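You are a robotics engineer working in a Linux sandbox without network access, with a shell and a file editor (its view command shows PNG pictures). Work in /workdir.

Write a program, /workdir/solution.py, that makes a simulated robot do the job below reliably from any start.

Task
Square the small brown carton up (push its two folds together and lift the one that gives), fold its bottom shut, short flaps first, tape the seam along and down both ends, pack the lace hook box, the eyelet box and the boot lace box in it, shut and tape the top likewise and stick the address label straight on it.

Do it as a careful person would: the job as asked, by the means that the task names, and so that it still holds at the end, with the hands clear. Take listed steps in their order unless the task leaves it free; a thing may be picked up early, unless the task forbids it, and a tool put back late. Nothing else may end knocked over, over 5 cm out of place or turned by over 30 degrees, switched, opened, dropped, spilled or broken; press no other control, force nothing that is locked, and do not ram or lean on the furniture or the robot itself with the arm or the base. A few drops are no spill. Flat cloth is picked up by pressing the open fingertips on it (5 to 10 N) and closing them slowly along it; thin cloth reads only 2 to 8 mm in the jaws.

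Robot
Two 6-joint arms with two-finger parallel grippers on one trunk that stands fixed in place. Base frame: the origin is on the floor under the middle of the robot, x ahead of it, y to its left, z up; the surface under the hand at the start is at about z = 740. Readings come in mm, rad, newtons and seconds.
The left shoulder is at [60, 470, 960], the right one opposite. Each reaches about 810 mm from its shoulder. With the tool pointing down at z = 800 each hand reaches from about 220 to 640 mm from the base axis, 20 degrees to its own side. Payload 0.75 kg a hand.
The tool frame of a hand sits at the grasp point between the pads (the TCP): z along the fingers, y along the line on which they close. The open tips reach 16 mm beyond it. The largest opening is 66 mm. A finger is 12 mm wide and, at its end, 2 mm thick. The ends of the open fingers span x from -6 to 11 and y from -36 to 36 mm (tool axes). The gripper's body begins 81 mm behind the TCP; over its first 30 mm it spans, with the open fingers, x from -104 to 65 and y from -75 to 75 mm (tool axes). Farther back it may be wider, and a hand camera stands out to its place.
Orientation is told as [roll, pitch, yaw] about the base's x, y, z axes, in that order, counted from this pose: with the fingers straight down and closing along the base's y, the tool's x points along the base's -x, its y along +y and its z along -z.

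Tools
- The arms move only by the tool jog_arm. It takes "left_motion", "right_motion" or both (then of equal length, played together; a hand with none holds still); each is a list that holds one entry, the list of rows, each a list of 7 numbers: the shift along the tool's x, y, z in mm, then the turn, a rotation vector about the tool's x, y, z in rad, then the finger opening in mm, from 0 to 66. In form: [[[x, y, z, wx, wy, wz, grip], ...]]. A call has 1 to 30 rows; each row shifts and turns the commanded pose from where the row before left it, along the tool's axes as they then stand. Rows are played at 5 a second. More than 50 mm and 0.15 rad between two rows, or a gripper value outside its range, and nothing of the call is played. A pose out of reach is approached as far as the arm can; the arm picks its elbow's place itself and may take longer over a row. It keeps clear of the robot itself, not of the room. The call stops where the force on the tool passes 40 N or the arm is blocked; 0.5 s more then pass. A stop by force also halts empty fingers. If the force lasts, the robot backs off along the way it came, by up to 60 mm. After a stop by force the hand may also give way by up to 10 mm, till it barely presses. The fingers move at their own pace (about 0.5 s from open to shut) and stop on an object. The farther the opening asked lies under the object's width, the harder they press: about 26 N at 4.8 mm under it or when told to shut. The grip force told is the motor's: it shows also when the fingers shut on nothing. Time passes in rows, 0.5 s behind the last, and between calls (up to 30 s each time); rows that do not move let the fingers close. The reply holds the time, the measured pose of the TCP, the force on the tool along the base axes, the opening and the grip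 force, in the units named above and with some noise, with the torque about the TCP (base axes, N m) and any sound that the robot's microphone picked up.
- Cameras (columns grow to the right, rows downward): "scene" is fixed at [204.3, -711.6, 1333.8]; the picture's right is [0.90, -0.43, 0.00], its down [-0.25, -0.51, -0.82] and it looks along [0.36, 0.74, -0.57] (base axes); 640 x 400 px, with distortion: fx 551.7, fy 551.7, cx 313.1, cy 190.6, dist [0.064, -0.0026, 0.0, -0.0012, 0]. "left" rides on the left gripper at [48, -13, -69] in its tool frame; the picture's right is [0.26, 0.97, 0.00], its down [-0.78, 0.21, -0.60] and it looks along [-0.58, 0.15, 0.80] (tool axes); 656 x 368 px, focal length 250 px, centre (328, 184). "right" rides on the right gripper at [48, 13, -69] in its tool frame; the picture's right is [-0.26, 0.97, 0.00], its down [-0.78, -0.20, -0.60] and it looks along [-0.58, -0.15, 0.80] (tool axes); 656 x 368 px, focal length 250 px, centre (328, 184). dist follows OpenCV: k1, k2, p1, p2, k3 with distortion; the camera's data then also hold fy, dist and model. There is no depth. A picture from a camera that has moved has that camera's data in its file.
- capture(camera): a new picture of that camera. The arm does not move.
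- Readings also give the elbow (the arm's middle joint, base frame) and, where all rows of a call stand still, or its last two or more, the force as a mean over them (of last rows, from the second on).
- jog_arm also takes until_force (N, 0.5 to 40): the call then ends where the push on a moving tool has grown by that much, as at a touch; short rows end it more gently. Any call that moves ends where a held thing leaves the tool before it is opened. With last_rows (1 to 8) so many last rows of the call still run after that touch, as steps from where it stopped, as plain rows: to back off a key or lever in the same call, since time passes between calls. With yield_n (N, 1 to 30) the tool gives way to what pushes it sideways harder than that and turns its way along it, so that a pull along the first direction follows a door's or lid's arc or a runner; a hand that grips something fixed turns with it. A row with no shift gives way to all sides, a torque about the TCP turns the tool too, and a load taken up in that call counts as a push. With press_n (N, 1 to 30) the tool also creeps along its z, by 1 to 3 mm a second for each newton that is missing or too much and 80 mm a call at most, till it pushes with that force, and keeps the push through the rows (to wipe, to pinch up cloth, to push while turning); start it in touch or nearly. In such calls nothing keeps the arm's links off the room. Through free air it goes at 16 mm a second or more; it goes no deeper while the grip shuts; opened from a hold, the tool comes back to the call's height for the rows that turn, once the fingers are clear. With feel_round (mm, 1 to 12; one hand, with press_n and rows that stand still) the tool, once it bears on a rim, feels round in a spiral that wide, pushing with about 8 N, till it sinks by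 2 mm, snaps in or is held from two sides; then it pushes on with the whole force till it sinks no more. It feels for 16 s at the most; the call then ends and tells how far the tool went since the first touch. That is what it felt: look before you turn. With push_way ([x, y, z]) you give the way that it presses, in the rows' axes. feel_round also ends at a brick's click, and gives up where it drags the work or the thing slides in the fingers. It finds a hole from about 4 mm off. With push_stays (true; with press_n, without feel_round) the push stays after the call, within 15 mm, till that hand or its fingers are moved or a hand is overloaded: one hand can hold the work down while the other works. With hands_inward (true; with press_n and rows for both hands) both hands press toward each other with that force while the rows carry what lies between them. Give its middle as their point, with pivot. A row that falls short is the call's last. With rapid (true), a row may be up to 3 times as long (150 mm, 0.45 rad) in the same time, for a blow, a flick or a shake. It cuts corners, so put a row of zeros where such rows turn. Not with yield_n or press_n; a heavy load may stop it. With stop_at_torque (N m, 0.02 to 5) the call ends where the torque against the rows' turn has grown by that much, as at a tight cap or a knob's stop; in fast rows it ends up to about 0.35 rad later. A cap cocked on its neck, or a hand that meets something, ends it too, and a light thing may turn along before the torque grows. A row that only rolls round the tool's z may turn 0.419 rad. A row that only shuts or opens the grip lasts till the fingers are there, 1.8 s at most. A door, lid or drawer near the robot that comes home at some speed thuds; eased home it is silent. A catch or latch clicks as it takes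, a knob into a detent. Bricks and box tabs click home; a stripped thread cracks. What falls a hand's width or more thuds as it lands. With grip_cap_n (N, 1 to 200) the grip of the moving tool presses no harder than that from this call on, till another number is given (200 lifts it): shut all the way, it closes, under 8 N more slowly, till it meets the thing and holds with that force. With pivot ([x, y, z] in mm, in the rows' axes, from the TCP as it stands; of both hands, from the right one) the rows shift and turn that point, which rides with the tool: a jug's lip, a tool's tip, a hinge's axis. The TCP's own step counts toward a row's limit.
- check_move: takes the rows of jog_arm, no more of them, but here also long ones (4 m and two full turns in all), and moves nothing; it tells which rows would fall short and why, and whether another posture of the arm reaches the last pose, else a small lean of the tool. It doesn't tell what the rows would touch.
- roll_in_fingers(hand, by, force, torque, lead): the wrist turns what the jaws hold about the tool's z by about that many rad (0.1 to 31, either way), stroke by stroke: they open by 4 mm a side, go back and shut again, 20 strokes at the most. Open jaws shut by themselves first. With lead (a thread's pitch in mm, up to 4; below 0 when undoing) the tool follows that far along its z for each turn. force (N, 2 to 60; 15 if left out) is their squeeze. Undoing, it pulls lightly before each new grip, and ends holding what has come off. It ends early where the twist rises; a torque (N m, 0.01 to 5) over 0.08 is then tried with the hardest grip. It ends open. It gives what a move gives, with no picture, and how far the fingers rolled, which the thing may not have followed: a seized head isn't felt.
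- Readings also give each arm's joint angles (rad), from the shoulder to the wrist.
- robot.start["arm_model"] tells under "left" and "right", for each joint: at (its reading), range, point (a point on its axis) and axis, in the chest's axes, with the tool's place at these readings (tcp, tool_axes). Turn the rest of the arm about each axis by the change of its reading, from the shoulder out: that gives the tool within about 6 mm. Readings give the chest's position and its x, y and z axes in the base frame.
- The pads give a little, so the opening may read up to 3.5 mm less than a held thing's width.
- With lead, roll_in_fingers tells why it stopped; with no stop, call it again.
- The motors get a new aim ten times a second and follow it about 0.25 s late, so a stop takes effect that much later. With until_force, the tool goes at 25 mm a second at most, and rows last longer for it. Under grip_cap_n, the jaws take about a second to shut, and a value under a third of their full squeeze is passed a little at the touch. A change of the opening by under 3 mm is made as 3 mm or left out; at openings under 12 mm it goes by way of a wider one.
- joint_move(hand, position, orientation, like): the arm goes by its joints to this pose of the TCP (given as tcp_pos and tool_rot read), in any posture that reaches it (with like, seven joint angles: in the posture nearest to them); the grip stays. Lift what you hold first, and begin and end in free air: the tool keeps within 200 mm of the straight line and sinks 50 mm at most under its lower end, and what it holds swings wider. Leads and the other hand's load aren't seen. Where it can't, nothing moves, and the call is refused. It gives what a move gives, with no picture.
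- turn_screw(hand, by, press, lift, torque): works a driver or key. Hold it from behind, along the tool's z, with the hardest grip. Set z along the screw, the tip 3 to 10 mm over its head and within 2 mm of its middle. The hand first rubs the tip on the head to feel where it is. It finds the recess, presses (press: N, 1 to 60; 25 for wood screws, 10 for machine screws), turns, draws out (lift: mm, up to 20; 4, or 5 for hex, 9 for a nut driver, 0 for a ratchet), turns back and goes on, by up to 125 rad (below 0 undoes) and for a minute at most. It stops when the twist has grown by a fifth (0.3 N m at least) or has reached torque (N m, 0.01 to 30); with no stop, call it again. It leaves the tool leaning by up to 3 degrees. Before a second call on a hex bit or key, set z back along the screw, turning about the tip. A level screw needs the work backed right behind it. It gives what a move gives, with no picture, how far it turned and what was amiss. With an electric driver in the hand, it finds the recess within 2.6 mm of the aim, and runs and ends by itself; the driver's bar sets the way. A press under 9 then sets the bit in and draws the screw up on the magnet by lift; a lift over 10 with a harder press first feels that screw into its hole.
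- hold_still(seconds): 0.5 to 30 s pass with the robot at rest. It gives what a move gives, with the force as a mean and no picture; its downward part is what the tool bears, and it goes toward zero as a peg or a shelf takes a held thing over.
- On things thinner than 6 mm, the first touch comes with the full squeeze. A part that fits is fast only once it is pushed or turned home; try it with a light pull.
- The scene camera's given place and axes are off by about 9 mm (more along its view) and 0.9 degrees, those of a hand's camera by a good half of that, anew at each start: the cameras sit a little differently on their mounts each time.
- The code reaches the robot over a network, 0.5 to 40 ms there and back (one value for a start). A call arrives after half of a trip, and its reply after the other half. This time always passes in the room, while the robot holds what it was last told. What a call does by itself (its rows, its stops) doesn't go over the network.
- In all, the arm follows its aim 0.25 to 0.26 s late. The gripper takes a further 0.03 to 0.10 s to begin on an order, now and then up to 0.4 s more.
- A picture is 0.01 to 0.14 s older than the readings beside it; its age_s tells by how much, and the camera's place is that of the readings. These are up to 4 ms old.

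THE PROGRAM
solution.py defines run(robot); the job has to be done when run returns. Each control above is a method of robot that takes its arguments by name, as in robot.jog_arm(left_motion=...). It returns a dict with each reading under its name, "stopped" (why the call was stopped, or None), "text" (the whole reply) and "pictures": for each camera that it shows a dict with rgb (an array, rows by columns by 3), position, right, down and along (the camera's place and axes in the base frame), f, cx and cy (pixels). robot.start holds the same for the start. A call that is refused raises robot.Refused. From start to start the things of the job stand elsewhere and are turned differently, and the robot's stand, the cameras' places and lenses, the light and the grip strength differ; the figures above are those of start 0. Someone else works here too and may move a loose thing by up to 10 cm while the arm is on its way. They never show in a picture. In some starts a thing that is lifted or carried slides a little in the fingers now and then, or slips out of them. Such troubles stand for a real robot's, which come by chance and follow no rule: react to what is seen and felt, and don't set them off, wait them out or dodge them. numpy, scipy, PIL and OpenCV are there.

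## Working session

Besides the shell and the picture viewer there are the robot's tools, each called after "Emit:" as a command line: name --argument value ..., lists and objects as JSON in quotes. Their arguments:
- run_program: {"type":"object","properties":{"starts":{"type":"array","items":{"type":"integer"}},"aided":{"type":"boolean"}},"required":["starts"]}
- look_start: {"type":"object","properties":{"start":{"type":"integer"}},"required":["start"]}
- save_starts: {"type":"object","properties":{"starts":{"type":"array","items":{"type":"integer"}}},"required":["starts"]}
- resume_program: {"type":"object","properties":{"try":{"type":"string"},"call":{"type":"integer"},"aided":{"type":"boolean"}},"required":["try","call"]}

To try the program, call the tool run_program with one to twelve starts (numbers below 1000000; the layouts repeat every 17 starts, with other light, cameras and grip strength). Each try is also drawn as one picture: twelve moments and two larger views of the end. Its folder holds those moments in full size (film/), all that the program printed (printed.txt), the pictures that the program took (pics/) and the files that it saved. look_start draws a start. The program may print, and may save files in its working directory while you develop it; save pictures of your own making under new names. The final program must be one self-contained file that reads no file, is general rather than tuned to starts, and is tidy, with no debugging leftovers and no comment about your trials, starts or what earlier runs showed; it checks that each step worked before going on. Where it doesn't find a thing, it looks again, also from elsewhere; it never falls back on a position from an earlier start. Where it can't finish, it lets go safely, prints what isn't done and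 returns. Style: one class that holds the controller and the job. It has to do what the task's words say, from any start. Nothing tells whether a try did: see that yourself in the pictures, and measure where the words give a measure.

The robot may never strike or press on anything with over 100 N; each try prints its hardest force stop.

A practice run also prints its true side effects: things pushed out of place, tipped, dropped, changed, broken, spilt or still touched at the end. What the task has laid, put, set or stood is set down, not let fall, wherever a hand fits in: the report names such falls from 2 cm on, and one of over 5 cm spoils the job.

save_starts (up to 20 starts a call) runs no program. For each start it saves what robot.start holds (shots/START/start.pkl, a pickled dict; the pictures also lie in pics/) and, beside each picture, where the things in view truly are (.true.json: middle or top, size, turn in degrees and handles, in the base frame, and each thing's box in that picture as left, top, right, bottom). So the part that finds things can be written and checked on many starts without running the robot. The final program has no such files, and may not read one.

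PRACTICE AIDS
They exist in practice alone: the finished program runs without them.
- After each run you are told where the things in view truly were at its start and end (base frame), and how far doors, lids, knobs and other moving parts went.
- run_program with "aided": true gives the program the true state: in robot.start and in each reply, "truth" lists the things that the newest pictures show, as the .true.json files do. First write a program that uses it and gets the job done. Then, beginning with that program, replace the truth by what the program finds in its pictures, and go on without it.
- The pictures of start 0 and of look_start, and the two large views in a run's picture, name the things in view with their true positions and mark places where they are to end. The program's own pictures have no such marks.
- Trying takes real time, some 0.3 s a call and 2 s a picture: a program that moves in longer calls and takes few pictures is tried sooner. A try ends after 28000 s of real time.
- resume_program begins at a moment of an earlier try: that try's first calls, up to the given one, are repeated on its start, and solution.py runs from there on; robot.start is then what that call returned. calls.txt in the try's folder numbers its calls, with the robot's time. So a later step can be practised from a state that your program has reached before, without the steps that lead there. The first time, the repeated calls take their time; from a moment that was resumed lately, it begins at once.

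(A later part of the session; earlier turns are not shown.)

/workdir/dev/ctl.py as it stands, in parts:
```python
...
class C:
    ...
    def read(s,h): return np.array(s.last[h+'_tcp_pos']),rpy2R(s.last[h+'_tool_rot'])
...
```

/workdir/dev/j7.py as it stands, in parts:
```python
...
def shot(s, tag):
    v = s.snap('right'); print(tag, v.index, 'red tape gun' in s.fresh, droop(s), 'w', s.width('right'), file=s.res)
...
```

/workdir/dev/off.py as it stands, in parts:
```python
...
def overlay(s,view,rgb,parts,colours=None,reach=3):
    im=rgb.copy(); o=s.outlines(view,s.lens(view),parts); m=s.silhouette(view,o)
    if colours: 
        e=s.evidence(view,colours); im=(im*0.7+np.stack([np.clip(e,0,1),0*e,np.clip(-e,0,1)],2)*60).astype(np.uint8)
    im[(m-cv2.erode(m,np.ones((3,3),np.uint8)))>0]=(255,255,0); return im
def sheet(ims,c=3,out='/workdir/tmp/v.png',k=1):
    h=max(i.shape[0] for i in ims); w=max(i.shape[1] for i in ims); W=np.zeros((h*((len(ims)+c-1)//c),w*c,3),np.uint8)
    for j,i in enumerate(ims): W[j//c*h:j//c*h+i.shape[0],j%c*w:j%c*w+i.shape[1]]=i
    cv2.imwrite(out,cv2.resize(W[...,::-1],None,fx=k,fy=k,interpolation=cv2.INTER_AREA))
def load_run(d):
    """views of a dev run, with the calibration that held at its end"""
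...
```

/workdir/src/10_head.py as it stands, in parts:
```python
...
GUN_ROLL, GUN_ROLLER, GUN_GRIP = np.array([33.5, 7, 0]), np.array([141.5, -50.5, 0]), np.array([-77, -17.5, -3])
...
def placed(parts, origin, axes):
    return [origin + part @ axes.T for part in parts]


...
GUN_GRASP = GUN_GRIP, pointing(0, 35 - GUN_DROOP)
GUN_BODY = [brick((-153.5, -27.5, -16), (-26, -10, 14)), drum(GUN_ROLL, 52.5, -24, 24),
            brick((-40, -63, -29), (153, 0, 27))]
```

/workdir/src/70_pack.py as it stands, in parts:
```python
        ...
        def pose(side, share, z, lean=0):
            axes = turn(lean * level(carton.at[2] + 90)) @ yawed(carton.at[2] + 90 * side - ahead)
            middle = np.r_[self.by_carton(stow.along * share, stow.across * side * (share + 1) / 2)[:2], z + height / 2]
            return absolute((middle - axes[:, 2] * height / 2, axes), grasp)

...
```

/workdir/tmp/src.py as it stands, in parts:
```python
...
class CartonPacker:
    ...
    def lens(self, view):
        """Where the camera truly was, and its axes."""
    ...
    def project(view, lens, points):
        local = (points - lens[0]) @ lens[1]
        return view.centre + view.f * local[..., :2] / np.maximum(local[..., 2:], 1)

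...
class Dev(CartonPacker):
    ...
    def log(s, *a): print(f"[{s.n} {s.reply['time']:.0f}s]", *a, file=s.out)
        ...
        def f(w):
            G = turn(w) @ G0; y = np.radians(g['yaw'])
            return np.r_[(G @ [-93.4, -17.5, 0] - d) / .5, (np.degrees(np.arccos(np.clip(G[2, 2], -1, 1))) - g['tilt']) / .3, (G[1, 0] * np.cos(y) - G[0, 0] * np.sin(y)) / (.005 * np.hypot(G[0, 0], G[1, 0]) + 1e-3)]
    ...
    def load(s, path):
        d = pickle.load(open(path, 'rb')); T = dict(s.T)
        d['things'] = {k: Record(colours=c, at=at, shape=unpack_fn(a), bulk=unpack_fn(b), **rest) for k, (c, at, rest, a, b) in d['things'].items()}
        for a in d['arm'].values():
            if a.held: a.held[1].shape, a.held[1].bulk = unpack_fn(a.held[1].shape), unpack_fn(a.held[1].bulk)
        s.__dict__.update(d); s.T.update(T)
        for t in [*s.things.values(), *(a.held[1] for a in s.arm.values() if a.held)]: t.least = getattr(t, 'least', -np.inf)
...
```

```bash
cd /workdir; cat dev/pic.py; python3 - <<'E'
import pickle
S=pickle.load(open('runs/084_start5/shots.pkl','rb'))
print([(i,x['cam'][0],x['n']) for i,x in enumerate(S)])
E
ls runs | tr '\n' ' '; df -h . | tail -1
```

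```text
import sys,glob,os
sys.path.insert(0,'/workdir/dev'); from sheet import sheet
# pic.py RUN cols scale idx...   (idx as in the log's measure lists)
d=glob.glob('/workdir/runs/'+sys.argv[1]+'*')[0]
F=sorted([f for f in glob.glob(d+'/pics/*.png') if not os.path.basename(f).startswith('000_')],key=lambda f:int(os.path.basename(f).split('_')[0]))
sheet([F[int(i)] for i in sys.argv[4:]],'/workdir/tmp/v.png',int(sys.argv[2]),float(sys.argv[3]))
[(0, 's', 317), (1, 's', 319), (2, 's', 321), (3, 's', 323), (4, 's', 325), (5, 's', 327), (6, 's', 329), (7, 's', 334), (8, 's', 336), (9, 's', 338), (10, 'r', 365), (11, 'l', 368), (12, 's', 370), (13, 'r', 372), (14, 'r', 374), (15, 'l', 377)]
002_start15 003_start15 004_start15 005_start11 005_start5 005_start7 006_start5 007_start5 008_start5 009_start5 010_start5 011_start5 012_start5 013_start5 014_start5 015_start5 016_start5 017_start5 018_start5 019_start5 020_start5 021_start5 022_start5 023_start5 024_start5 025_start5 026_start5 027_start5 028_start5 029_start5 030_start5 031_start5 032_start5 033_start5 034_start5 035_start5 036_start5 037_start5 038_start5 039_start5 040_start5 041_start5 042_start5 043_start5 044_start5 045_start5 046_start5 047_start24 047_start5 047_start7 048_start5 049_start5 050_start5 051_start5 052_start5 053_start5 054_start5 055_start5 056_start5 057_start5 058_start5 059_start5 060_start5 061_start0 061_start1 061_start16 061_start3 061_start6 061_start9 062_start3 063_start10 063_start12 063_start13 063_start14 063_start15 063_start2 063_start4 063_start8 064_start5 065_start5 066_start5 067_start5 068_start5 069_start5 070_start5 071_start5 072_start5 073_start5 074_start5 075_start5 076_start5 077_start5 078_start5 079_start5 080_start5 081_start5 082_start5 083_start5 084_start5 085_start1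 085_start11 085_start12 085_start8 086_start8 087_start1 088_start11 088_start12 088_start27 088_start34 088_start4 088_start8 089_start11 089_start12 089_start16 089_start19 089_start20 089_start23 089_start26 089_start27 089_start32 089_start4 089_start7 089_start8 090_start101 090_start102 090_start103 090_start104 090_start105 090_start107 090_start109 090_start111 090_start113 090_start115 090_start116 090_start117 /dev/vda        252G  4.0G   78G   5% /
```

```bash
cd /workdir; python3 dev/pic.py 084_start5 2 1 1 3 6 8
```

```text
(no output)
```

View /workdir/tmp/v.png

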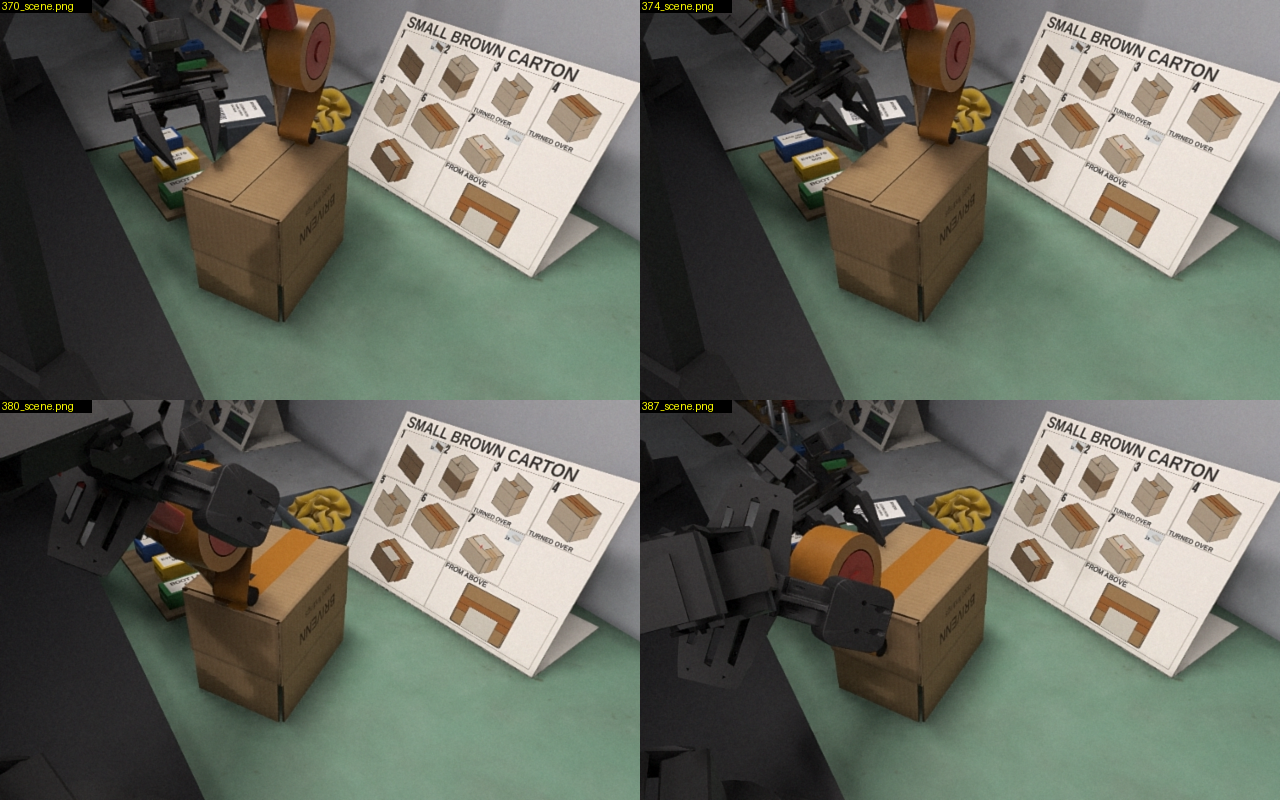

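```bash
cd /workdir; cat dev/lg.sh; for r in 101 104 116 117; do echo == $r; awk '/===== tape2/,/===== label/' runs/090_start$r/log.txt | grep -A14 'round_near_edge' | grep -E 'ROLLER|heard|choose' | sed -E 's/.*(\.[a-z_]+):[0-9]+ .*(R tip\[[^]]*\] m\[[^]]*\]).*(ROLLER.*axle\[[^]]*\]).*/\1 \2 \3/' | cut -c1-170 | tail -13; done
```

```text
#!/bin/bash
# condensed log of a run: lg.sh RUN [from-pattern] [to-pattern]
f=$(ls -d /workdir/runs/$1*|head -1)/log.txt
awk -v a="${2:-.}" -v b="${3:-ZZZ}" '$0~a{p=1} p{print} p&&$0~b{exit}' $f | grep -v -E "\.settle|SAVED|LOADED|^ |^$" | sed -E 's/ +/ /g; s/\[ /[/g; s/\. / /g; s/\.\]/]/g; s/ \]/]/g; s/tilt 0 //; s/ 0\.0s$//; s/ [0-9]+s\]/]/; s/'"'"'//g' | cut -c1-${W:-230}
== 101
.roll_on_wall R tip[298.3 -279.5 835.9] m[3.4 1 2.9] ROLLER[-116  -5  -23.7] turned[-0.3 -0.6 -4.3] axle[0.7 1 ]
.touch_wall R tip[301.7 -273.6 842.9] m[0.7 0.8 1.3] ROLLER[-117.2  -4.6 -24.9] turned[0.8 -1 -7.2] axle[-0.3 -0 ]
[704 1366s]   !! jog_arm ['heard: rip, snap, rip'] [-0.1 -0.8 23.6] [-6.2 -4.8  4.5]
.roll_on_wall R tip[303.9 -273.8 814.5] m[2.9 0.6 2.9] ROLLER[-117.6  -5.7 -54.2] turned[2.1 -1.2 -7.6] axle[-1.7 -1 ]
[705 1368s]   !! jog_arm ['heard: snap'] [-1.2 -0.5 23.1] [-10.5 -11.4  -7.9]
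.finish_tape R tip[304.9 -271.6 810.1] m[2.3 1.2 1.3] ROLLER[-119.4  -5.9 -54.8] turned[2.5 -1.4 -7.3] axle[-1.5 -0.1]
.finish_tape R tip[281.1 -293.4 803.3] m[1.1 2 1.3] ROLLER[-152.1  -3.1 -60.2] turned[1.1 -0.5 -7.3] axle[-0.1 -0 ]
.finish_tape R tip[280.6 -293.3 893.2] m[0.6 2.1 1.2] ROLLER[-151.3  -1.4  30 ] turned[2.1 -0.7 -7 ] axle[-0.9 -0.9]
[708 1373s]    .finish_tape:1505  L tip[335.2 -163.5 856.1] m[1.6 4.8 -3.5] F[ 5 -12 -7] ROLLER[-149.8  -2.2  31.2] turned[2.4 -0.7 -6.7] axle[-1.2 -1 ] 
.set_down R tip[588.4 -672.8 796.2] m[-0.6 -0.4 3.2] ROLLER[-195.6 -498.1 -46.1] turned[-0.7 -0.3 -5.9] axle[0.3 57.3]
.settle R tip[589.5 -670.6 790.3] m[0.5 1.9 -2.7] ROLLER[-192.6 -496.5 -51.2] turned[-0.9 -0.4 -5.9] axle[0.8 57.3]
.settle R tip[589.4 -671.8 790.2] m[0.4 0.6 -2.8] ROLLER[-194.7 -498  -54.9] turned[0.6 0.4 -6.3] axle[-0.3 57.3]
.settle R tip[589.9 -672  795.1] m[0.9 0.4 2.1] ROLLER[-195.6 -498.8 -48.2] turned[-1  0.3 -6.4] axle[0.8 57.3]
== 104
.roll_on_wall R tip[309.3 -266.9 836.3] m[2.4 0.6 2.8] ROLLER[-114.7  -4.7 -26.5] turned[-0.6 1.2 -5.2] axle[0.9 -0 ]
.touch_wall R tip[312.7 -262.2 843.9] m[1.1 -1.3 1.3] ROLLER[-117.2  -6.2 -27.9] turned[1.9 0.2 -8.1] axle[-1.7 -2 ]
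[688 1336s]   !! jog_arm ['heard: rip, snap, rip'] [-0.4  3.4 24. ] [-4.5 -7.8  3.9]
.roll_on_wall R tip[314.2 -263  814.1] m[2.6 -2.1 1.4] ROLLER[-115.7  -7.9 -56.3] turned[2  0.1 -7.7] axle[-2.2 -1.9]
[689 1338s]   !! jog_arm ['heard: snap'] [-0.1  2.6 24.3] [ -4.1 -10.3 -12.2]
.finish_tape R tip[316.6 -259.2 810.6] m[3 -0.9 1.8] ROLLER[-119.5  -6.5 -56.5] turned[2.6 -0.4 -7.9] axle[-3.4 -1 ]
.finish_tape R tip[297.9 -282.8 805.1] m[3.2 1.3 3.1] ROLLER[-147.5  -1.8 -58.9] turned[1.1 0.9 -7 ] axle[-1.5 -1 ]
.finish_tape R tip[296.4 -282.9 895.5] m[1.6 1.2 3.5] ROLLER[-149  -1.6  30.8] turned[1.6 0.6 -7.4] axle[-2.2 -1 ]
[692 1343s]    .finish_tape:1505  L tip[329.3 -146.7 853.8] m[2.1 4.3 -5.8] F[-0 0 -7] ROLLER[-149  -1.6  30.8] turned[1.6 0.6 -7.4] axle[-2.2 -1 ] 
.set_down R tip[605.2 -711.1 793.8] m[0 -0.9 0.8] ROLLER[-312.1 -506.5 -54.9] turned[0.6 0.8 -4.6] axle[-0.6 57.3]
.set_down R tip[605.2 -711.3 785.9] m[-0 -1.1 0.9] ROLLER[-313.7 -506.9 -60.8] turned[0.9 0.2 -4.8] axle[-1 57.3]
.set_down R tip[605 -711.7 782.2] m[-0.2 -1.5 1.2] ROLLER[-313.7 -506.9 -65.9] turned[0.6 0.7 -4.8] axle[-0.6 57.3]
.set_down R tip[604.5 -711.8 776.9] m[-0.7 -1.6 -0.1] ROLLER[-313.4 -506.9 -70.9] turned[0.6 0.6 -4.6] axle[-0.6 57.3]
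== 116
[643 1262s]   !! jog_arm ['heard: rip'] [-0.5  4.5 25.1] [-2.3 -0.3  1. ]
.roll_on_wall R tip[307.3 -263.9 840.9] m[5.5 1.4 4.4] ROLLER[-118.4  -1.6 -23.7] turned[0.2 0.3 -6.5] axle[0.9 -0 ]
.touch_wall R tip[308.2 -261.1 845.1] m[3.2 -0.1 2.5] ROLLER[-117.1  -2.4 -22.5] turned[1.5 -0.6 -7.2] axle[-0.8 -1 ]
[645 1265s]   !! jog_arm ['heard: rip'] [ 0.2  3.  24.6] [-3.6 -4.4  5.6]
.roll_on_wall R tip[311.5 -261.5 817.2] m[6.5 -0.5 4.5] ROLLER[-116.9  -6  -52.5] turned[3.3 -1.1 -7.8] axle[-2.4 -2 ]
[646 1268s]   !! jog_arm ['heard: snap, rip, snap, rip, snap, rip, snap'] [ 0.1  2.4 25.5] [ -4.8 -11.1 -10.7]
.finish_tape R tip[312.1 -256.9 811.9] m[5.1 1.5 3.1] ROLLER[-118.3  -3.4 -52.9] turned[4.3 -1.1 -7.6] axle[-3.2 -2 ]
.finish_tape R tip[291.1 -281.4 805.3] m[3.5 2.5 3.3] ROLLER[-151.5  -2.6 -57.6] turned[4.5 -1.2 -7.8] axle[-3.3 -2.1]
.finish_tape R tip[291 -282.4 894.5] m[3.4 1.5 2.5] ROLLER[-152.1  -2.4  31.4] turned[4.4 -1.1 -7.7] axle[-3.7 -2 ]
[649 1272s]    .finish_tape:1505  L tip[324 -146.5 852.7] m[0.9 4.5 -6.9] F[0 3 -6] ROLLER[-151.6  -4.7  32.4] turned[2.9 -1 -7.8] axle[-2.5 -1 ] 
.set_down R tip[593.5 -568.5 795 ] m[-0.2 -3.6 2 ] ROLLER[-189 -428.3 -52.8] turned[0.7 0.5 -6.2] axle[-0.8 57.3]
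.settle R tip[593.4 -561.6 787.8] m[-0.3 3.3 -5.2] ROLLER[-183.1 -424.8 -60.7] turned[-0.2 0.8 -6.2] axle[0.9 57.3]
.settle R tip[594.4 -563.2 792.8] m[0.6 1.8 -0.2] ROLLER[-183.3 -426.2 -53.8] turned[-0.8 0.5 -6.1] axle[1 57.3]
== 117
.roll_on_wall R tip[300.8 -268.8 839.5] m[5.1 4.8 3.3] ROLLER[-117.1  -5.7 -26.4] turned[-1 -0.8 -5.8] axle[-0.1 2 ]
.roll_on_wall R tip[301.4 -266.4 842.4] m[4 4.9 3.3] ROLLER[-116.3  -3.8 -26.5] turned[-0.1 -0.8 -6.8] axle[-0.8 1.1]
[733 1372s]   !! jog_arm ['heard: rip'] [ 0.2 -5.  25. ] [-0.6 -3.6  1.3]
.roll_on_wall R tip[302.6 -263.2 844.9] m[3.5 5.9 2.8] ROLLER[-116.1  -4.7 -27.3] turned[1.7 -1.4 -7.6] axle[-2.4 -0.1]
.touch_wall R tip[302 -259.7 847.2] m[1.3 7.3 2.1] ROLLER[-117.5  -5.7 -28.4] turned[7.5 -3.7 -8.6] axle[-7.3 -4 ]
[735 1375s]   !! jog_arm ['heard: rip, snap, rip'] [ 0.8 -3.2 24.2] [-1.8 -3.7  3.2]
.roll_on_wall R tip[306.5 -260.5 820.3] m[5.8 6.5 5.3] ROLLER[-120.2 -11.9 -59.2] turned[12.3 -5.4 -9.9] axle[-12 -6]
[736 1377s]   !! jog_arm ['heard: snap'] [ 2.1 -3.  24.5] [ -6.8 -11.9  -8.3]
.finish_tape R tip[306.6 -258.6 816 ] m[4 5.8 4.7] ROLLER[-121.9 -11.6 -57.8] turned[12.6 -5.5 -9.3] axle[-12.5 -4 ]
.finish_tape R tip[280.6 -289.1 801.8] m[-0.9 3.5 -0.2] ROLLER[-162.6  -8.2 -68.1] turned[12.1 -5 -8.7] axle[-12.3 -3 ]
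.finish_tape R tip[283.2 -289.5 891.6] m[1.7 3.1 -0.4] ROLLER[-162.1  -9.7  21.7] turned[11.9 -5 -9 ] axle[-12.7 -3 ]
[739 1382s]    .finish_tape:1505  L tip[316.7 -155.2 853.4] m[1.5 5.4 -6.2] F[0 -2 -7] ROLLER[-163.1  -9.5  21.5] turned[12 -5 -9.4] axle[-12.7 -3 ] TRUE [ 353.  -183.8  
.set_down R tip[605.1 -652  799.9] m[4.8 4.8 6.9] ROLLER[-235.7 -483.9 -74.3] turned[-6.6 10.6 -2 ] axle[9 56]
```

```bash
cd /workdir; python3 - <<'E'
import pickle,glob,cv2,numpy as np,os
ims=[]
for r in (101,103,104,116,117):
    d=f'runs/090_start{r}'
    S=pickle.load(open(d+'/shots.pkl','rb')); F=sorted(glob.glob(d+'/pics/*.png'),key=lambda f:int(f.split('/')[-1].split('_')[0]))[-len(S):]
    i=[i for i,x in enumerate(S) if x['stage']=='tape2' and x['cam']=='scene'][-1]
    im=cv2.imread(F[i])[130:350,150:400]; ims.append(cv2.resize(im,None,fx=1.6,fy=1.6,interpolation=cv2.INTER_CUBIC))
ims.append(ims[0]*0)
cv2.imwrite('tmp/v.png',np.vstack([np.hstack(ims[:3]),np.hstack(ims[3:6])]))
E
```

```text
(no output)
```

View /workdir/tmp/v.png

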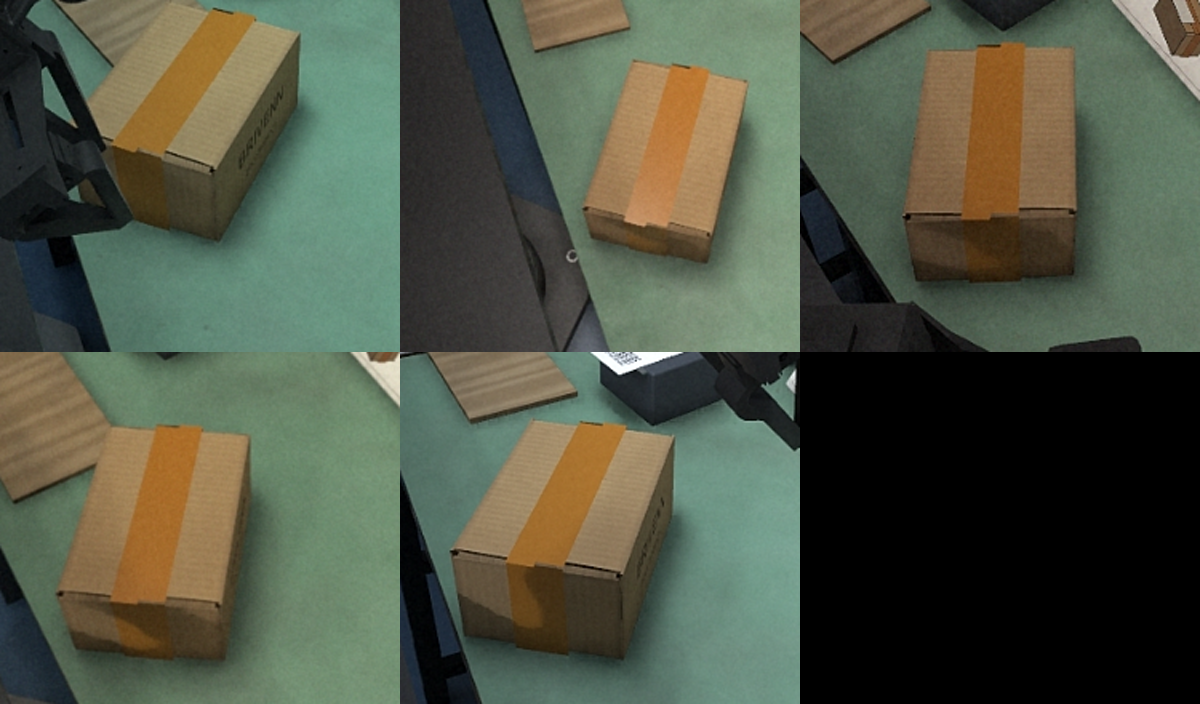

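```bash
cd /workdir; python3 - <<'E'
import pickle,glob,cv2,numpy as np,os
ims=[]
for r in (4,7,12,19):
    d=f'runs/089_start{r}'
    L=[l.split() for l in open(d+'/res.txt') if 'turned' in l]
    S=pickle.load(open(d+'/shots.pkl','rb')); F=sorted(glob.glob(d+'/pics/*.png'),key=lambda f:int(f.split('/')[-1].split('_')[0]))[-len(S):]
    t=[t for t in L if t[2]=='lifted'][0]; ims.append(cv2.imread(F[int(t[3])]))
    print(sorted(set(t[2] for t in L)),[x['cam'] for x in S[-8:]])
cv2.imwrite('tmp/v.png',np.vstack([np.hstack(ims[:2]),np.hstack(ims[2:4])]))
E
```

```text
['lifted', 'open', 'shut', 'upright'] ['scene', 'right', 'right', 'right', 'right', 'scene', 'right', 'scene']
['lifted', 'open', 'shut', 'upright'] ['scene', 'right', 'right', 'right', 'right', 'scene', 'right', 'scene']
['lifted', 'open', 'shut', 'upright'] ['scene', 'right', 'right', 'right', 'right', 'scene', 'right', 'scene']
['lifted', 'open', 'shut', 'upright'] ['scene', 'right', 'right', 'right', 'right', 'scene', 'right', 'scene']
```

View /workdir/tmp/v.png

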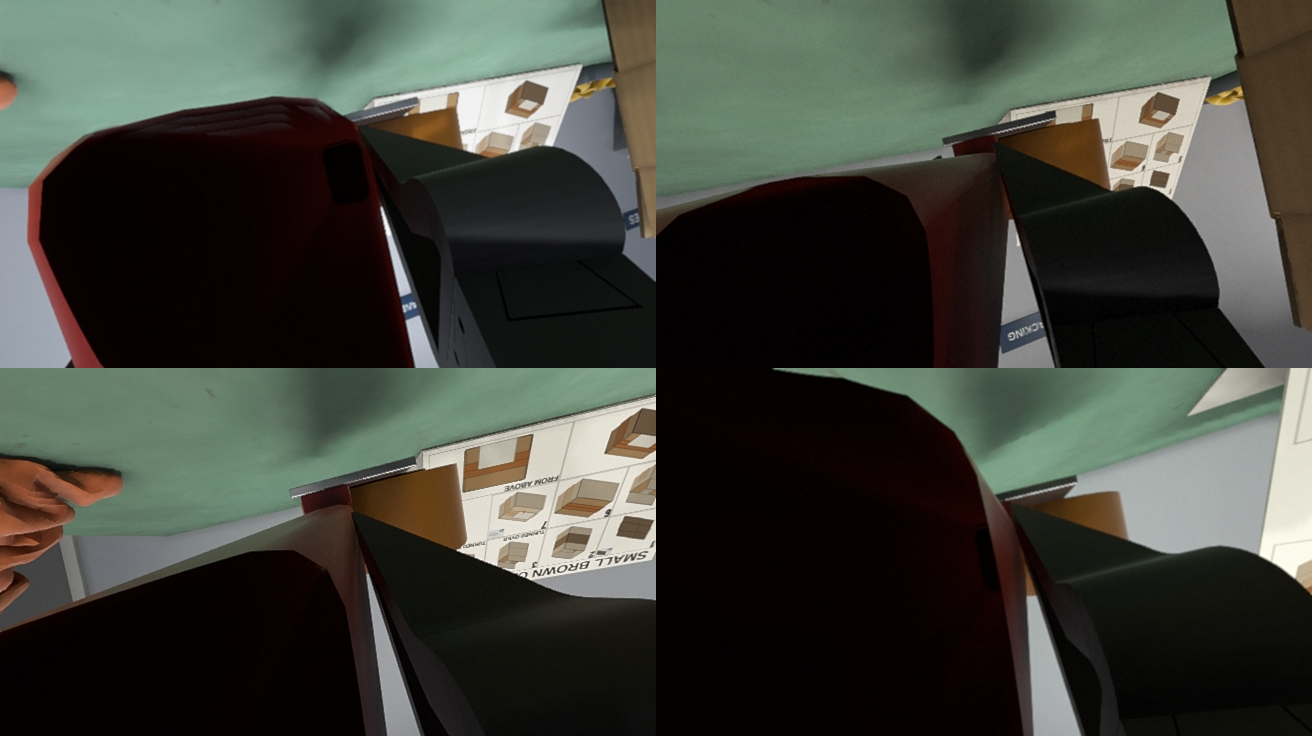

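```bash
cd /workdir; cat runs/089_start4/res.txt | cut -c1-200; cat > dev/t19.py <<'E'
exec(open('/workdir/dev/off.py').read())
from scipy.optimize import least_squares
def true_gun(v,G0):
    g=v.T['red tape gun']; c=np.array(g['centre'],float); d=np.array(g['handles'][0])-c
    return c,d,g
ims=[]
for d in sorted(glob.glob('/workdir/runs/089_start*')):
    s,V=load_run(d); v=V[-1]
    P=s.pose('right') if False else None
    s.reply=v.shot['reply']; P=s.pose('right'); A=P[1]@GUN_GRASP[1].T; o=P[0]-A@GUN_GRASP[0]
    im=overlay(s,v,v.rgb,placed([GUN_BODY[1]],o,A)); c=s.project(v,s.lens(v),o+A@GUN_ROLL).astype(int)
    im=np.pad(im,((150,150),(150,150),(0,0)))[c[1]+70:c[1]+290,c[0]+40:c[0]+260]; ims.append(im)
    print(d[-8:],c,v.T['red tape gun'].keys() if not ims[1:] else '')
sheet(ims,6)
E
python3 dev/t19.py; sed -n 66,72p dev/harness.py
```

```text
GUN [ 409.1 -540.8   23.   769. ] TRUE [402.0, -541.0, 769.0] 23.0 tilt 0
0 0 open 47 True turned [-0.  -5.7 -0.4] grip [ 3.6 -1.  -0.4] roller [-5.2 -0.4 21. ] tilt 0 w 53.6
0 0 shut 48 True turned [ 0.1 -5.5 -1. ] grip [ 3.8 -4.8 -0.9] roller [-5.6  1.1 20.7] tilt 0 w 22.0
0 0 lifted 49 True turned [1.2 0.2 0.7] grip [ 2.2 -5.  -1.1] roller [-1.9  7.7 -0.2] tilt 6 w 21.6
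0 0 upright 51 True turned [-1.1  0.4 -0.2] grip [0.7 3.6 5.2] roller [-0.8 -4.4 -6. ] tilt 90 w 21.6
4 0 open 54 True turned [-0.2 -5.4  1.4] grip [10.1 -1.1 -0.4] roller [-10.6   6.   19.6] tilt 0 w 53.6
4 0 shut 55 True turned [ 0.1 -5.5  3.5] grip [ 9.7 -5.  -0.8] roller [-9.7 17.5 20.2] tilt 0 w 22.4
4 0 lifted 56 True turned [ 1.  -4.   3.5] grip [ 9.2 -4.5 -1.1] roller [-8.6 16.8 15. ] tilt 2 w 22.4
-4 0 open 60 True turned [ 0.1 -5.2  1.8] grip [-3.9 -3.6  2.2] roller [ 3.8 10.3 17.5] tilt 0 w 54.4
-4 0 shut 61 True turned [ 0.2 -5.1  1.7] grip [-3.6 -5.1  2.7] roller [ 3.5 11.5 16.3] tilt 0 w 22.0
-4 0 lifted 62 True turned [-0.3  2.8  0.3] grip [-4.6 -5.1  1.6] roller [  4.6   6.3 -12.2] tilt 8 w 21.6
0 -4 open 65 True turned [-0.2 -5.7  1.4] grip [-0.1 -3.4 -4. ] roller [-1.   8.6 25.1] tilt 0 w 53.6
0 -4 shut 66 True turned [ 0.1 -5.7  0.8] grip [ 1.2 -5.2 -4.6] roller [-2.6  8.3 25.5] tilt 0 w 21.6
0 -4 lifted 67 True turned [-1.5 -2.3  0.9] grip [ 0.6 -4.6 -5.3] roller [-0.7  8.1 14.5] tilt 3 w 21.6
0 -4 upright 69 True turned [-1.5 -1.5 -0.8] grip [-5.2  3.3  3. ] roller [ 4.5 -6.4  3.8] tilt 86 w 21.6
_start11 [224 636] dict_keys(['name', 'centre', 'size', 'yaw', 'tilt', 'foot_top_z', 'handles'])
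_start12 [355  80] 
_start16 [343  56] 
_start19 [318  25] 
_start20 [355  63] 
_start23 [306  88] 
_start26 [370  99] 
_start27 [326  23] 
_start32 [341 145] 
9_start4 [377 113] 
9_start7 [345 207] 
9_start8 [376 143] 
            if f.f_code.co_name not in ('sweep', 'withdraw'):
                out = ''
                for h in SIDE:
                    a = s.arm[h]
                    if h in paths or a.push.any():
                        p, R = s.pose(h); out += f" {h[0].upper()} tip{(p + R @ a.tip).round(1)} m{s.miss(h)} F{np.array(s.reply[h + '_force']).round()}" + (f" w{s.width(h)} g{s.reply[h + '_grasp_force']}" if abs(s.width(h) - a.grip) > 0.5 else '')
                if s.arm['right'].held and s.arm['right'].held[0] == 'tape gun' and 'red tape gun' in s.fresh and type(s) is Dev and 'carton' in s.things: out += s.roller()
```

View /workdir/tmp/v.png

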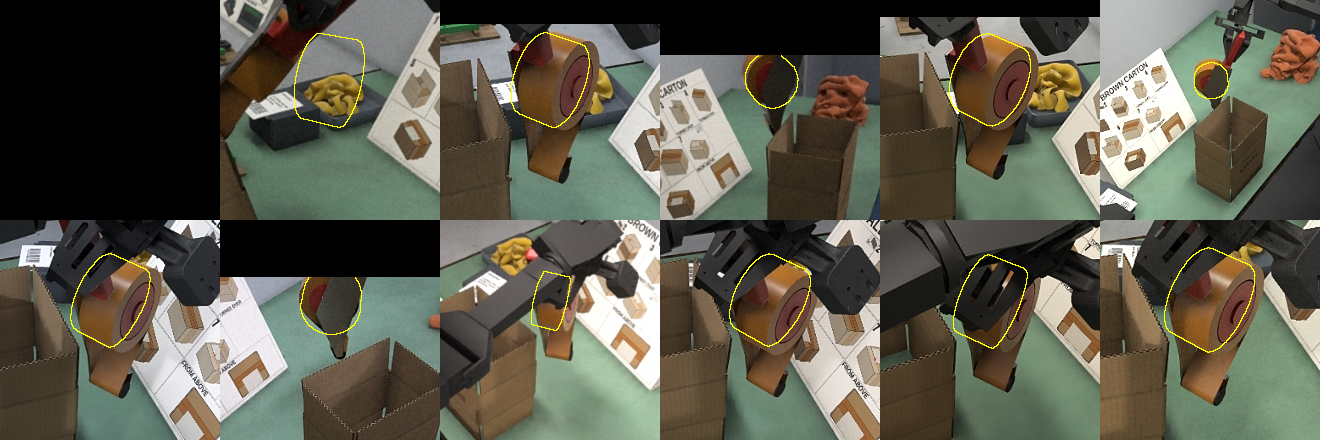

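```bash
cd /workdir; ls runs/090_start102; python3 - <<'E'
import pickle,glob,numpy as np
np.set_printoptions(precision=0,suppress=True)
for d in sorted(glob.glob('runs/090*')):
    S=pickle.load(open(d+'/shots.pkl','rb')); print(d[-3:],S[-1]['nominal']['scene'][0],end=' | ')
E
echo; awk -F'[][ ]' '($2>=286 && $2<=299)||($2>=388 && $2<=400)||($2>=520&&$2<=560)' runs/090_start102/log.txt | grep -v settle | sed -E 's/ +/ /g; s/L tip.*R tip/R tip/; s/TRUE.*tilt [0-9]+ W.*//' | cut -c1-250; awk -F'[][ ]' '($2>=300 && $2<=312)' runs/090_start103/log.txt | grep -v settle | sed -E 's/ +/ /g; s/L tip.*R tip/R tip/; s/TRUE.*tilt [0-9]+ W.*//' | cut -c1-250
```

```text
calls.txt
film
film.png
log.txt
pics
printed.txt
shots.pkl
solution.py
trace.pkl
101 [ 180. -799. 1420.] | 102 [ 325. -509. 1604.] | 103 [ 238. -513. 1600.] | 104 [ 108. -642. 1479.] | 105 [ 238. -875. 1377.] | 107 [-419.  505. 1563.] | 109 [ 122.  698. 1326.] | 111 [ -185. -1195.  2000.] | 113 [ 270. -652. 1428.] | 115 [  66. -670. 1357.] | 116 [ 192. -652. 1492.] | 117 [ 156. -794. 1357.] | 
[286 633s] .fetch_gun:1408 R tip[447.2 -494.2 754.3] m[0.7 -1 0.5] F[-8 -0 8] 
[287 634s] .fetch_gun:1410 R tip[439.7 -494 752 ] m[0.1 1.3 -1.8] F[7 0 -2] 
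[291 638s] .fingers:487 R tip[440.3 -494.7 754.9] m[0.7 0.6 1.1] F[3 -2 0] w21.7 g26.8 
[292 640s] .fetch_gun:1418 R tip[644.9 -467.2 833 ] m[0.2 1.4 1.1] F[ 5 -0 -15] w21.7 g26.7 ROLLER[ 26.3 -416.3 -80.6] turned[-1.6 0 0.3] axle[7 56.8] 
[292 640s] choose right (78, -45) room 15 [34. 16. 62. 31. 80. 79.] 0.0s
[296 650s] .start_tape:1466 R tip[462.7 -80.8 871 ] m[-1.3 -1.3 1.5] F[-19 -15 -15] w21.7 g27.1 ROLLER[121.3 20.4 -48.7] turned[0.3 4 -1.2] axle[0.6 -4 ] 
[298 652s] .roll_on_wall:1450 R tip[445.7 -95 864.8] m[0.4 -0.3 -4.3] F[26 20 4] w22.4 g27.0 ROLLER[116.5 20.5 -56 ] turned[1.7 3.9 3.3] axle[-1.4 -4 ] 
[299 653s] .roll_on_wall:1450 R tip[441 -99.6 867.7] m[-1.1 -2.4 -1.4] F[-18 -12 -16] w22.8 g27.0 ROLLER[114.7 19.3 -53 ] turned[1.1 3.9 4.6] axle[-1.5 -3.8] 
[388 801s] .fetch_gun:1408 R tip[461.1 -490.4 752.1] m[-1 -0.4 -1.7] F[-8 -0 7] 
[389 802s] .fetch_gun:1410 R tip[452.3 -490.8 751.3] m[-1.6 1.5 -2.5] F[6 -1 -3] 
[393 806s] .fingers:487 R tip[455.7 -492.9 755.7] m[1.8 -0.7 1.9] F[-5 1 3] w21.7 g27.2 
[394 808s] .fetch_gun:1418 R tip[660.5 -471.9 831.4] m[-0.3 -2.6 -0.5] F[ 4 -2 -15] w21.7 g27.4 ROLLER[-18.6 -437.8 -88.4] turned[1.7 0.8 0.6] axle[5.6 56.7] 
[394 808s] choose right (75, -45) room 16 [35. 20. 57. 32. 85. 75.] 0.0s
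[397 813s] !! jog_arm ["right hand out of reach, approached as far as the arm can: row 2 (row 2: the arm can't take that pose from this posture; short by 7.0 mm and 0.017 rad)"] [ 0.7 -1.5 23.6] [ 1. -5.1 -12.6]
[520 1052s] .roll_on_wall:1450 R tip[287.1 -227.6 905.5] m[2.8 2.8 4.4] F[-2 -0 1] w22.8 g26.6 ROLLER[-114.5 8.6 -20.6] turned[-0.8 3.2 -4.8] axle[0.3 -1 ] 
[521 1053s] !! jog_arm ['heard: rip'] [ 0.6 -4.1 26.1] [-4.7 -1.1 -0.3]
[521 1053s] .roll_on_wall:1450 R tip[288.3 -227.3 907.2] m[2.1 1.1 3.1] F[-5 -1 -0] w22.8 g27.2 ROLLER[-114.8 7.6 -20.3] turned[-0.8 3 -5.5] axle[-0 -1] 
[522 1054s] !! jog_arm ['heard: rip'] [ 0.3 -2.8 26.1] [-2.6 0.3 0.3]
[522 1054s] .touch_wall:1458 R tip[289.7 -222.6 912.3] m[-0.3 2 2.2] F[-3 0 0] w23.8 g27.1 ROLLER[-114.7 8.7 -21.2] turned[3.1 2 -7.3] axle[-2.9 -4 ] 
[523 1056s] !! jog_arm ['heard: rip'] [ 0.4 -3.4 25.9] [-10.7 -5.6 3.3]
[523 1056s] .roll_on_wall:1450 R tip[290.9 -223.4 881.5] m[0.9 1.1 1.4] F[-11 -6 3] w23.8 g26.7 ROLLER[-114.8 5.9 -52.2] turned[3 1.6 -7.3] axle[-3.9 -4 ] 
[524 1058s] !! jog_arm ['heard: snap'] [ 0.2 -2.3 25.1] [-14.4 -10.8 -9.5]
[524 1058s] .finish_tape:1503 R tip[294.5 -219.8 878.4] m[2.2 2.4 2.1] F[-14 -11 -10] w24.1 g26.8 ROLLER[-116.8 9 -51.7] turned[3.3 1.6 -7.5] axle[-5.1 -2.9] 
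[525 1059s] .finish_tape:1504 R tip[270.5 -242.5 871.7] m[0.5 2.7 2.2] F[ 2 3 -11] w23.4 g26.7 ROLLER[-150.9 12.5 -56.4] turned[2.3 1.6 -7.5] axle[-4.7 -2.9] 
[526 1062s] .finish_tape:1504 R tip[270.8 -242.8 961 ] m[0.8 2.4 1.5] F[-5 4 -12] w23.4 g27.1 ROLLER[-150.7 11.6 32.9] turned[2.9 1.4 -7.3] axle[-5.4 -3 ] 
[527 1063s] .finish_tape:1505 L tip[326.2 -117.5 925.4] m[3.5 -1.6 -1.7] F[0 -6 -5] ROLLER[-150.6 11.8 33.9] turned[2.2 1.7 -7.2] axle[-4.7 -2.9] 
[529 1068s] !! jog_arm ['heard: thud', 'stopped in row 12 (right hand): the held thing left the tool; the commanded pose is now the measured one'] [-3. 10.6 -2.8] [ 2.2 -1.4 1.7]
[529 1068s] TROUBLE tape1 the move was stopped (stopped in row 12 (right hand): the held thing left the tool; the commanded pose is now the measured one) @shut_and_tape>return_gun>travel>sweep
[533 1074s] .fingers:487 L tip[326.3 -117.1 1036.6] m[0.1 -1.2 1.9] F[ 3 -13 -0] 
[539 1088s] .fingers:487 L tip[379.1 468.8 1098.1] m[-2 -1.2 -1.6] F[4 0 3] 
[548 1106s] measure carton [78, 79, 80] from [ 358.8 -153.7 45.9 87.9 101.4 90. 97.8 99.1] to [ 356.9 -149.1 49.3 87.7 101.4 90. 97.8 99.1] sup 0.92 sh 0.99 
[548 1106s] ===== tape1
[555 1121s] measure carton [81, 82, 83] from [ 356.9 -149.1 49.3 87.7 101.4 90. 97.8 99.1] to [ 356.8 -149. 49.1 86.7 101.4 90. 97.8 99.1] sup 0.85 sh 0.98 
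[559 1126s] measure tape gun [84, 85] from [ 505. -466.7 15.2 769. ] to [ 616.1 -508.2 -16. 769. ] sup 0.15 sh 0.63 TRUE [472.0, -429.0, 767.0] -38.0 tilt 176
[559 1126s] measure tape gun [84, 85] from [ 595. -505. -20. 769.] to [ 617.9 -508.7 -16.6 769. ] sup 0.15 sh 0.63 TRUE [472.0, -429.0, 767.0] -38.0 tilt 176
[300 649s] .fetch_gun:1405 R tip[398.2 -516.5 765.3] m[-0.7 -0.1 -0.5] F[-4 -0 8] 
[301 650s] .fetch_gun:1407 R tip[402.4 -515.3 752.8] m[-0.3 0.2 -1 ] F[-4 1 9] 
[302 652s] .fetch_gun:1408 R tip[422.7 -510.8 752.2] m[-1.5 -0.2 -1.6] F[-8 1 -1] 
[303 653s] .fetch_gun:1410 R tip[415.2 -511.9 753.5] m[-0.2 0.7 -0.3] F[5 -1 -1] 
[307 658s] .fingers:487 R tip[417.1 -513.1 755.1] m[1.7 -0.5 1.3] F[3 0 -0] w21.6 g26.0 
[308 660s] !! jog_arm ['stopped in row 8 (right hand): the held thing left the tool; the commanded pose is now the measured one'] [-1.9 2.4 2.6] [ 2.5 -1.9 -1.5]
[308 660s] .fetch_gun:1418 R tip[628.4 -502.2 836.3] m[0 0 0] F[2 -2 -2] ROLLER[ 14.5 -418.7 -145.5] turned[-0 -5.6 1.9] axle[-0 57.3] 
[308 660s] TROUBLE tape1 the move was stopped (stopped in row 8 (right hand): the held thing left the tool; the commanded pose is now the measured one) @shut_and_tape>fetch_gun>move
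```

```bash
cd /workdir; sed -n 1,3p runs/090_start102/calls.txt | cut -c1-200; awk '($1>=286 && $1<=297)||($1>=390&&$1<=398)||($1>=524&&$1<=530)' runs/090_start102/calls.txt | cut -c1-160
```

```text
1 0.1 s capture
2 0.1 s capture
3 0.2 s capture
286 632.6 s jog_arm
287 633.7 s jog_arm
288 634.5 s jog_arm
289 635.2 s jog_arm
290 636.0 s jog_arm
291 638.3 s jog_arm
292 640.4 s jog_arm
293 642.4 s jog_arm
294 643.9 s joint_move
295 648.6 s jog_arm
296 650.1 s jog_arm
297 650.9 s jog_arm
390 802.7 s jog_arm
391 803.4 s jog_arm
392 804.1 s jog_arm
393 806.3 s jog_arm
394 808.4 s jog_arm
395 812.0 s jog_arm
396 813.2 s jog_arm
397 831.2 s joint_move
398 832.2 s joint_move
524 1068.1 s jog_arm
525 1069.9 s jog_arm
526 1070.7 s joint_move
527 1072.0 s jog_arm
528 1074.0 s jog_arm
529 1075.7 s jog_arm
530 1076.6 s joint_move
```

```bash
cd /workdir; cat > dev/t20.py <<'E'
import sys,glob,re
for d in sorted(glob.glob('/workdir/runs/'+sys.argv[1]+'*')):
    t0=0;out=[]
    for l in open(d+'/calls.txt'):
        p=l.split(); t=float(p[1])
        if p[3]=='joint_move' and t-t0>5: out.append(f'{p[0]}:{t-t0:.0f}s')
        t0=t
    n=len(re.findall('out of reach,',open(d+'/log.txt').read()))
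    print(d[-3:],n,' '.join(out))
E
python3 dev/t20.py 090; grep -h 'out of reach,' runs/090*/log.txt | sed -E 's/.*(left|right) hand out of reach[^(]*\(/\1 /; s/row [0-9]+://; s/short by.*//; s/[0-9]+(\.[0-9]+)?/N/g' | sort | uniq -c | sort -rn | cut -c1-200; python3 - <<'E'
import pickle,numpy as np
np.set_printoptions(precision=0,suppress=True,linewidth=200)
T=pickle.load(open('/workdir/runs/090_start102/trace.pkl','rb'))
print(T[0].keys())
for t in T:
    if 290<=t['n']<=297 or 393<=t['n']<=403 or 525<=t['n']<=530: print(t['n'],t['h'],t['who'],np.degrees(t['cmd']),np.degrees(t['q']))
E
```

```text
101 7 
102 4 397:18s
103 8 
104 6 
105 2 
107 3 
109 1 
111 3 
113 3 
115 1 
116 1 
117 0 
     14 right  the arm would meet the robot's body; 
     13 right  joint N at its end (N is at the shoulder); 
      7 right  the arm can't take that pose from this posture; 
      3 left  joint N at its end (N is at the shoulder); 
      1 right  joint N, N at its end (N is at the shoulder); 
      1 left  the arm can't take that pose from this posture; 
dict_keys(['h', 'n', 'who', 'cmd', 'q', 'sense', 'push', 'held', 'F', 'adrift', 'rows', 'last'])
290 right settle [-18.  32. 145. -38. -56.   4.] [-18.  33. 145. -38. -55.   4.]
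291 right fingers [-18.  32. 145. -38. -56.   4.] [-18.  33. 145. -38. -56.   4.]
292 right play [-18.   7. 148. -53. -41.  25.] [-18.   9. 148. -53. -40.  25.]
293 right sweep [-16.   3. 139. -43. -19.  31.] [-16.   6. 140. -41. -19.  29.]
295 right sweep [35. 16. 61. 30. 77. 81.] [35. 16. 62. 29. 78. 81.]
296 right play [36. 36. 32. 28. 96. 92.] [36. 36. 35. 27. 96. 92.]
297 right settle [36. 37. 31. 28. 97. 93.] [36. 37. 33. 27. 97. 92.]
393 right fingers [-16.  32. 142. -36. -54.   6.] [-16.  33. 142. -36. -54.   6.]
394 right play [-16.   8. 145. -50. -39.  25.] [-16.  11. 145. -49. -39.  24.]
395 right sweep [-11.   1. 138. -52. -17.  39.] [-11.   4. 139. -51. -17.  37.]
397 right sweep [ -8.  -6. 137. -21.  -2.  17.] [ -8.  -6. 137. -20.  -2.  16.]
403 right sweep [   1.  -29.  139.  155.  -14. -145.] [   1.  -27.  141.  156.  -16. -146.]
525 right play [ -5. -50. 141.  48.  86.  28.] [ -4. -49. 142.  48.  86.  29.]
526 right play [ -5. -47. 123.  50.  97.  40.] [ -4. -48. 124.  48.  96.  40.]
527 left play [ 73.  30.  82. -61.  28.  77.] [ 73.  33.  81. -60.  28.  76.]
528 left play [ 73.  24.  70. -40.  39.  52.] [ 73.  27.  71. -41.  39.  53.]
529 right sweep [-17. -19. 131.  -4.  24.  16.] [-17. -18. 131.  -4.  24.  15.]
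530 right play [-17. -24. 112.  -3.  47.  14.] [-17. -23. 112.  -2.  46.  14.]
```

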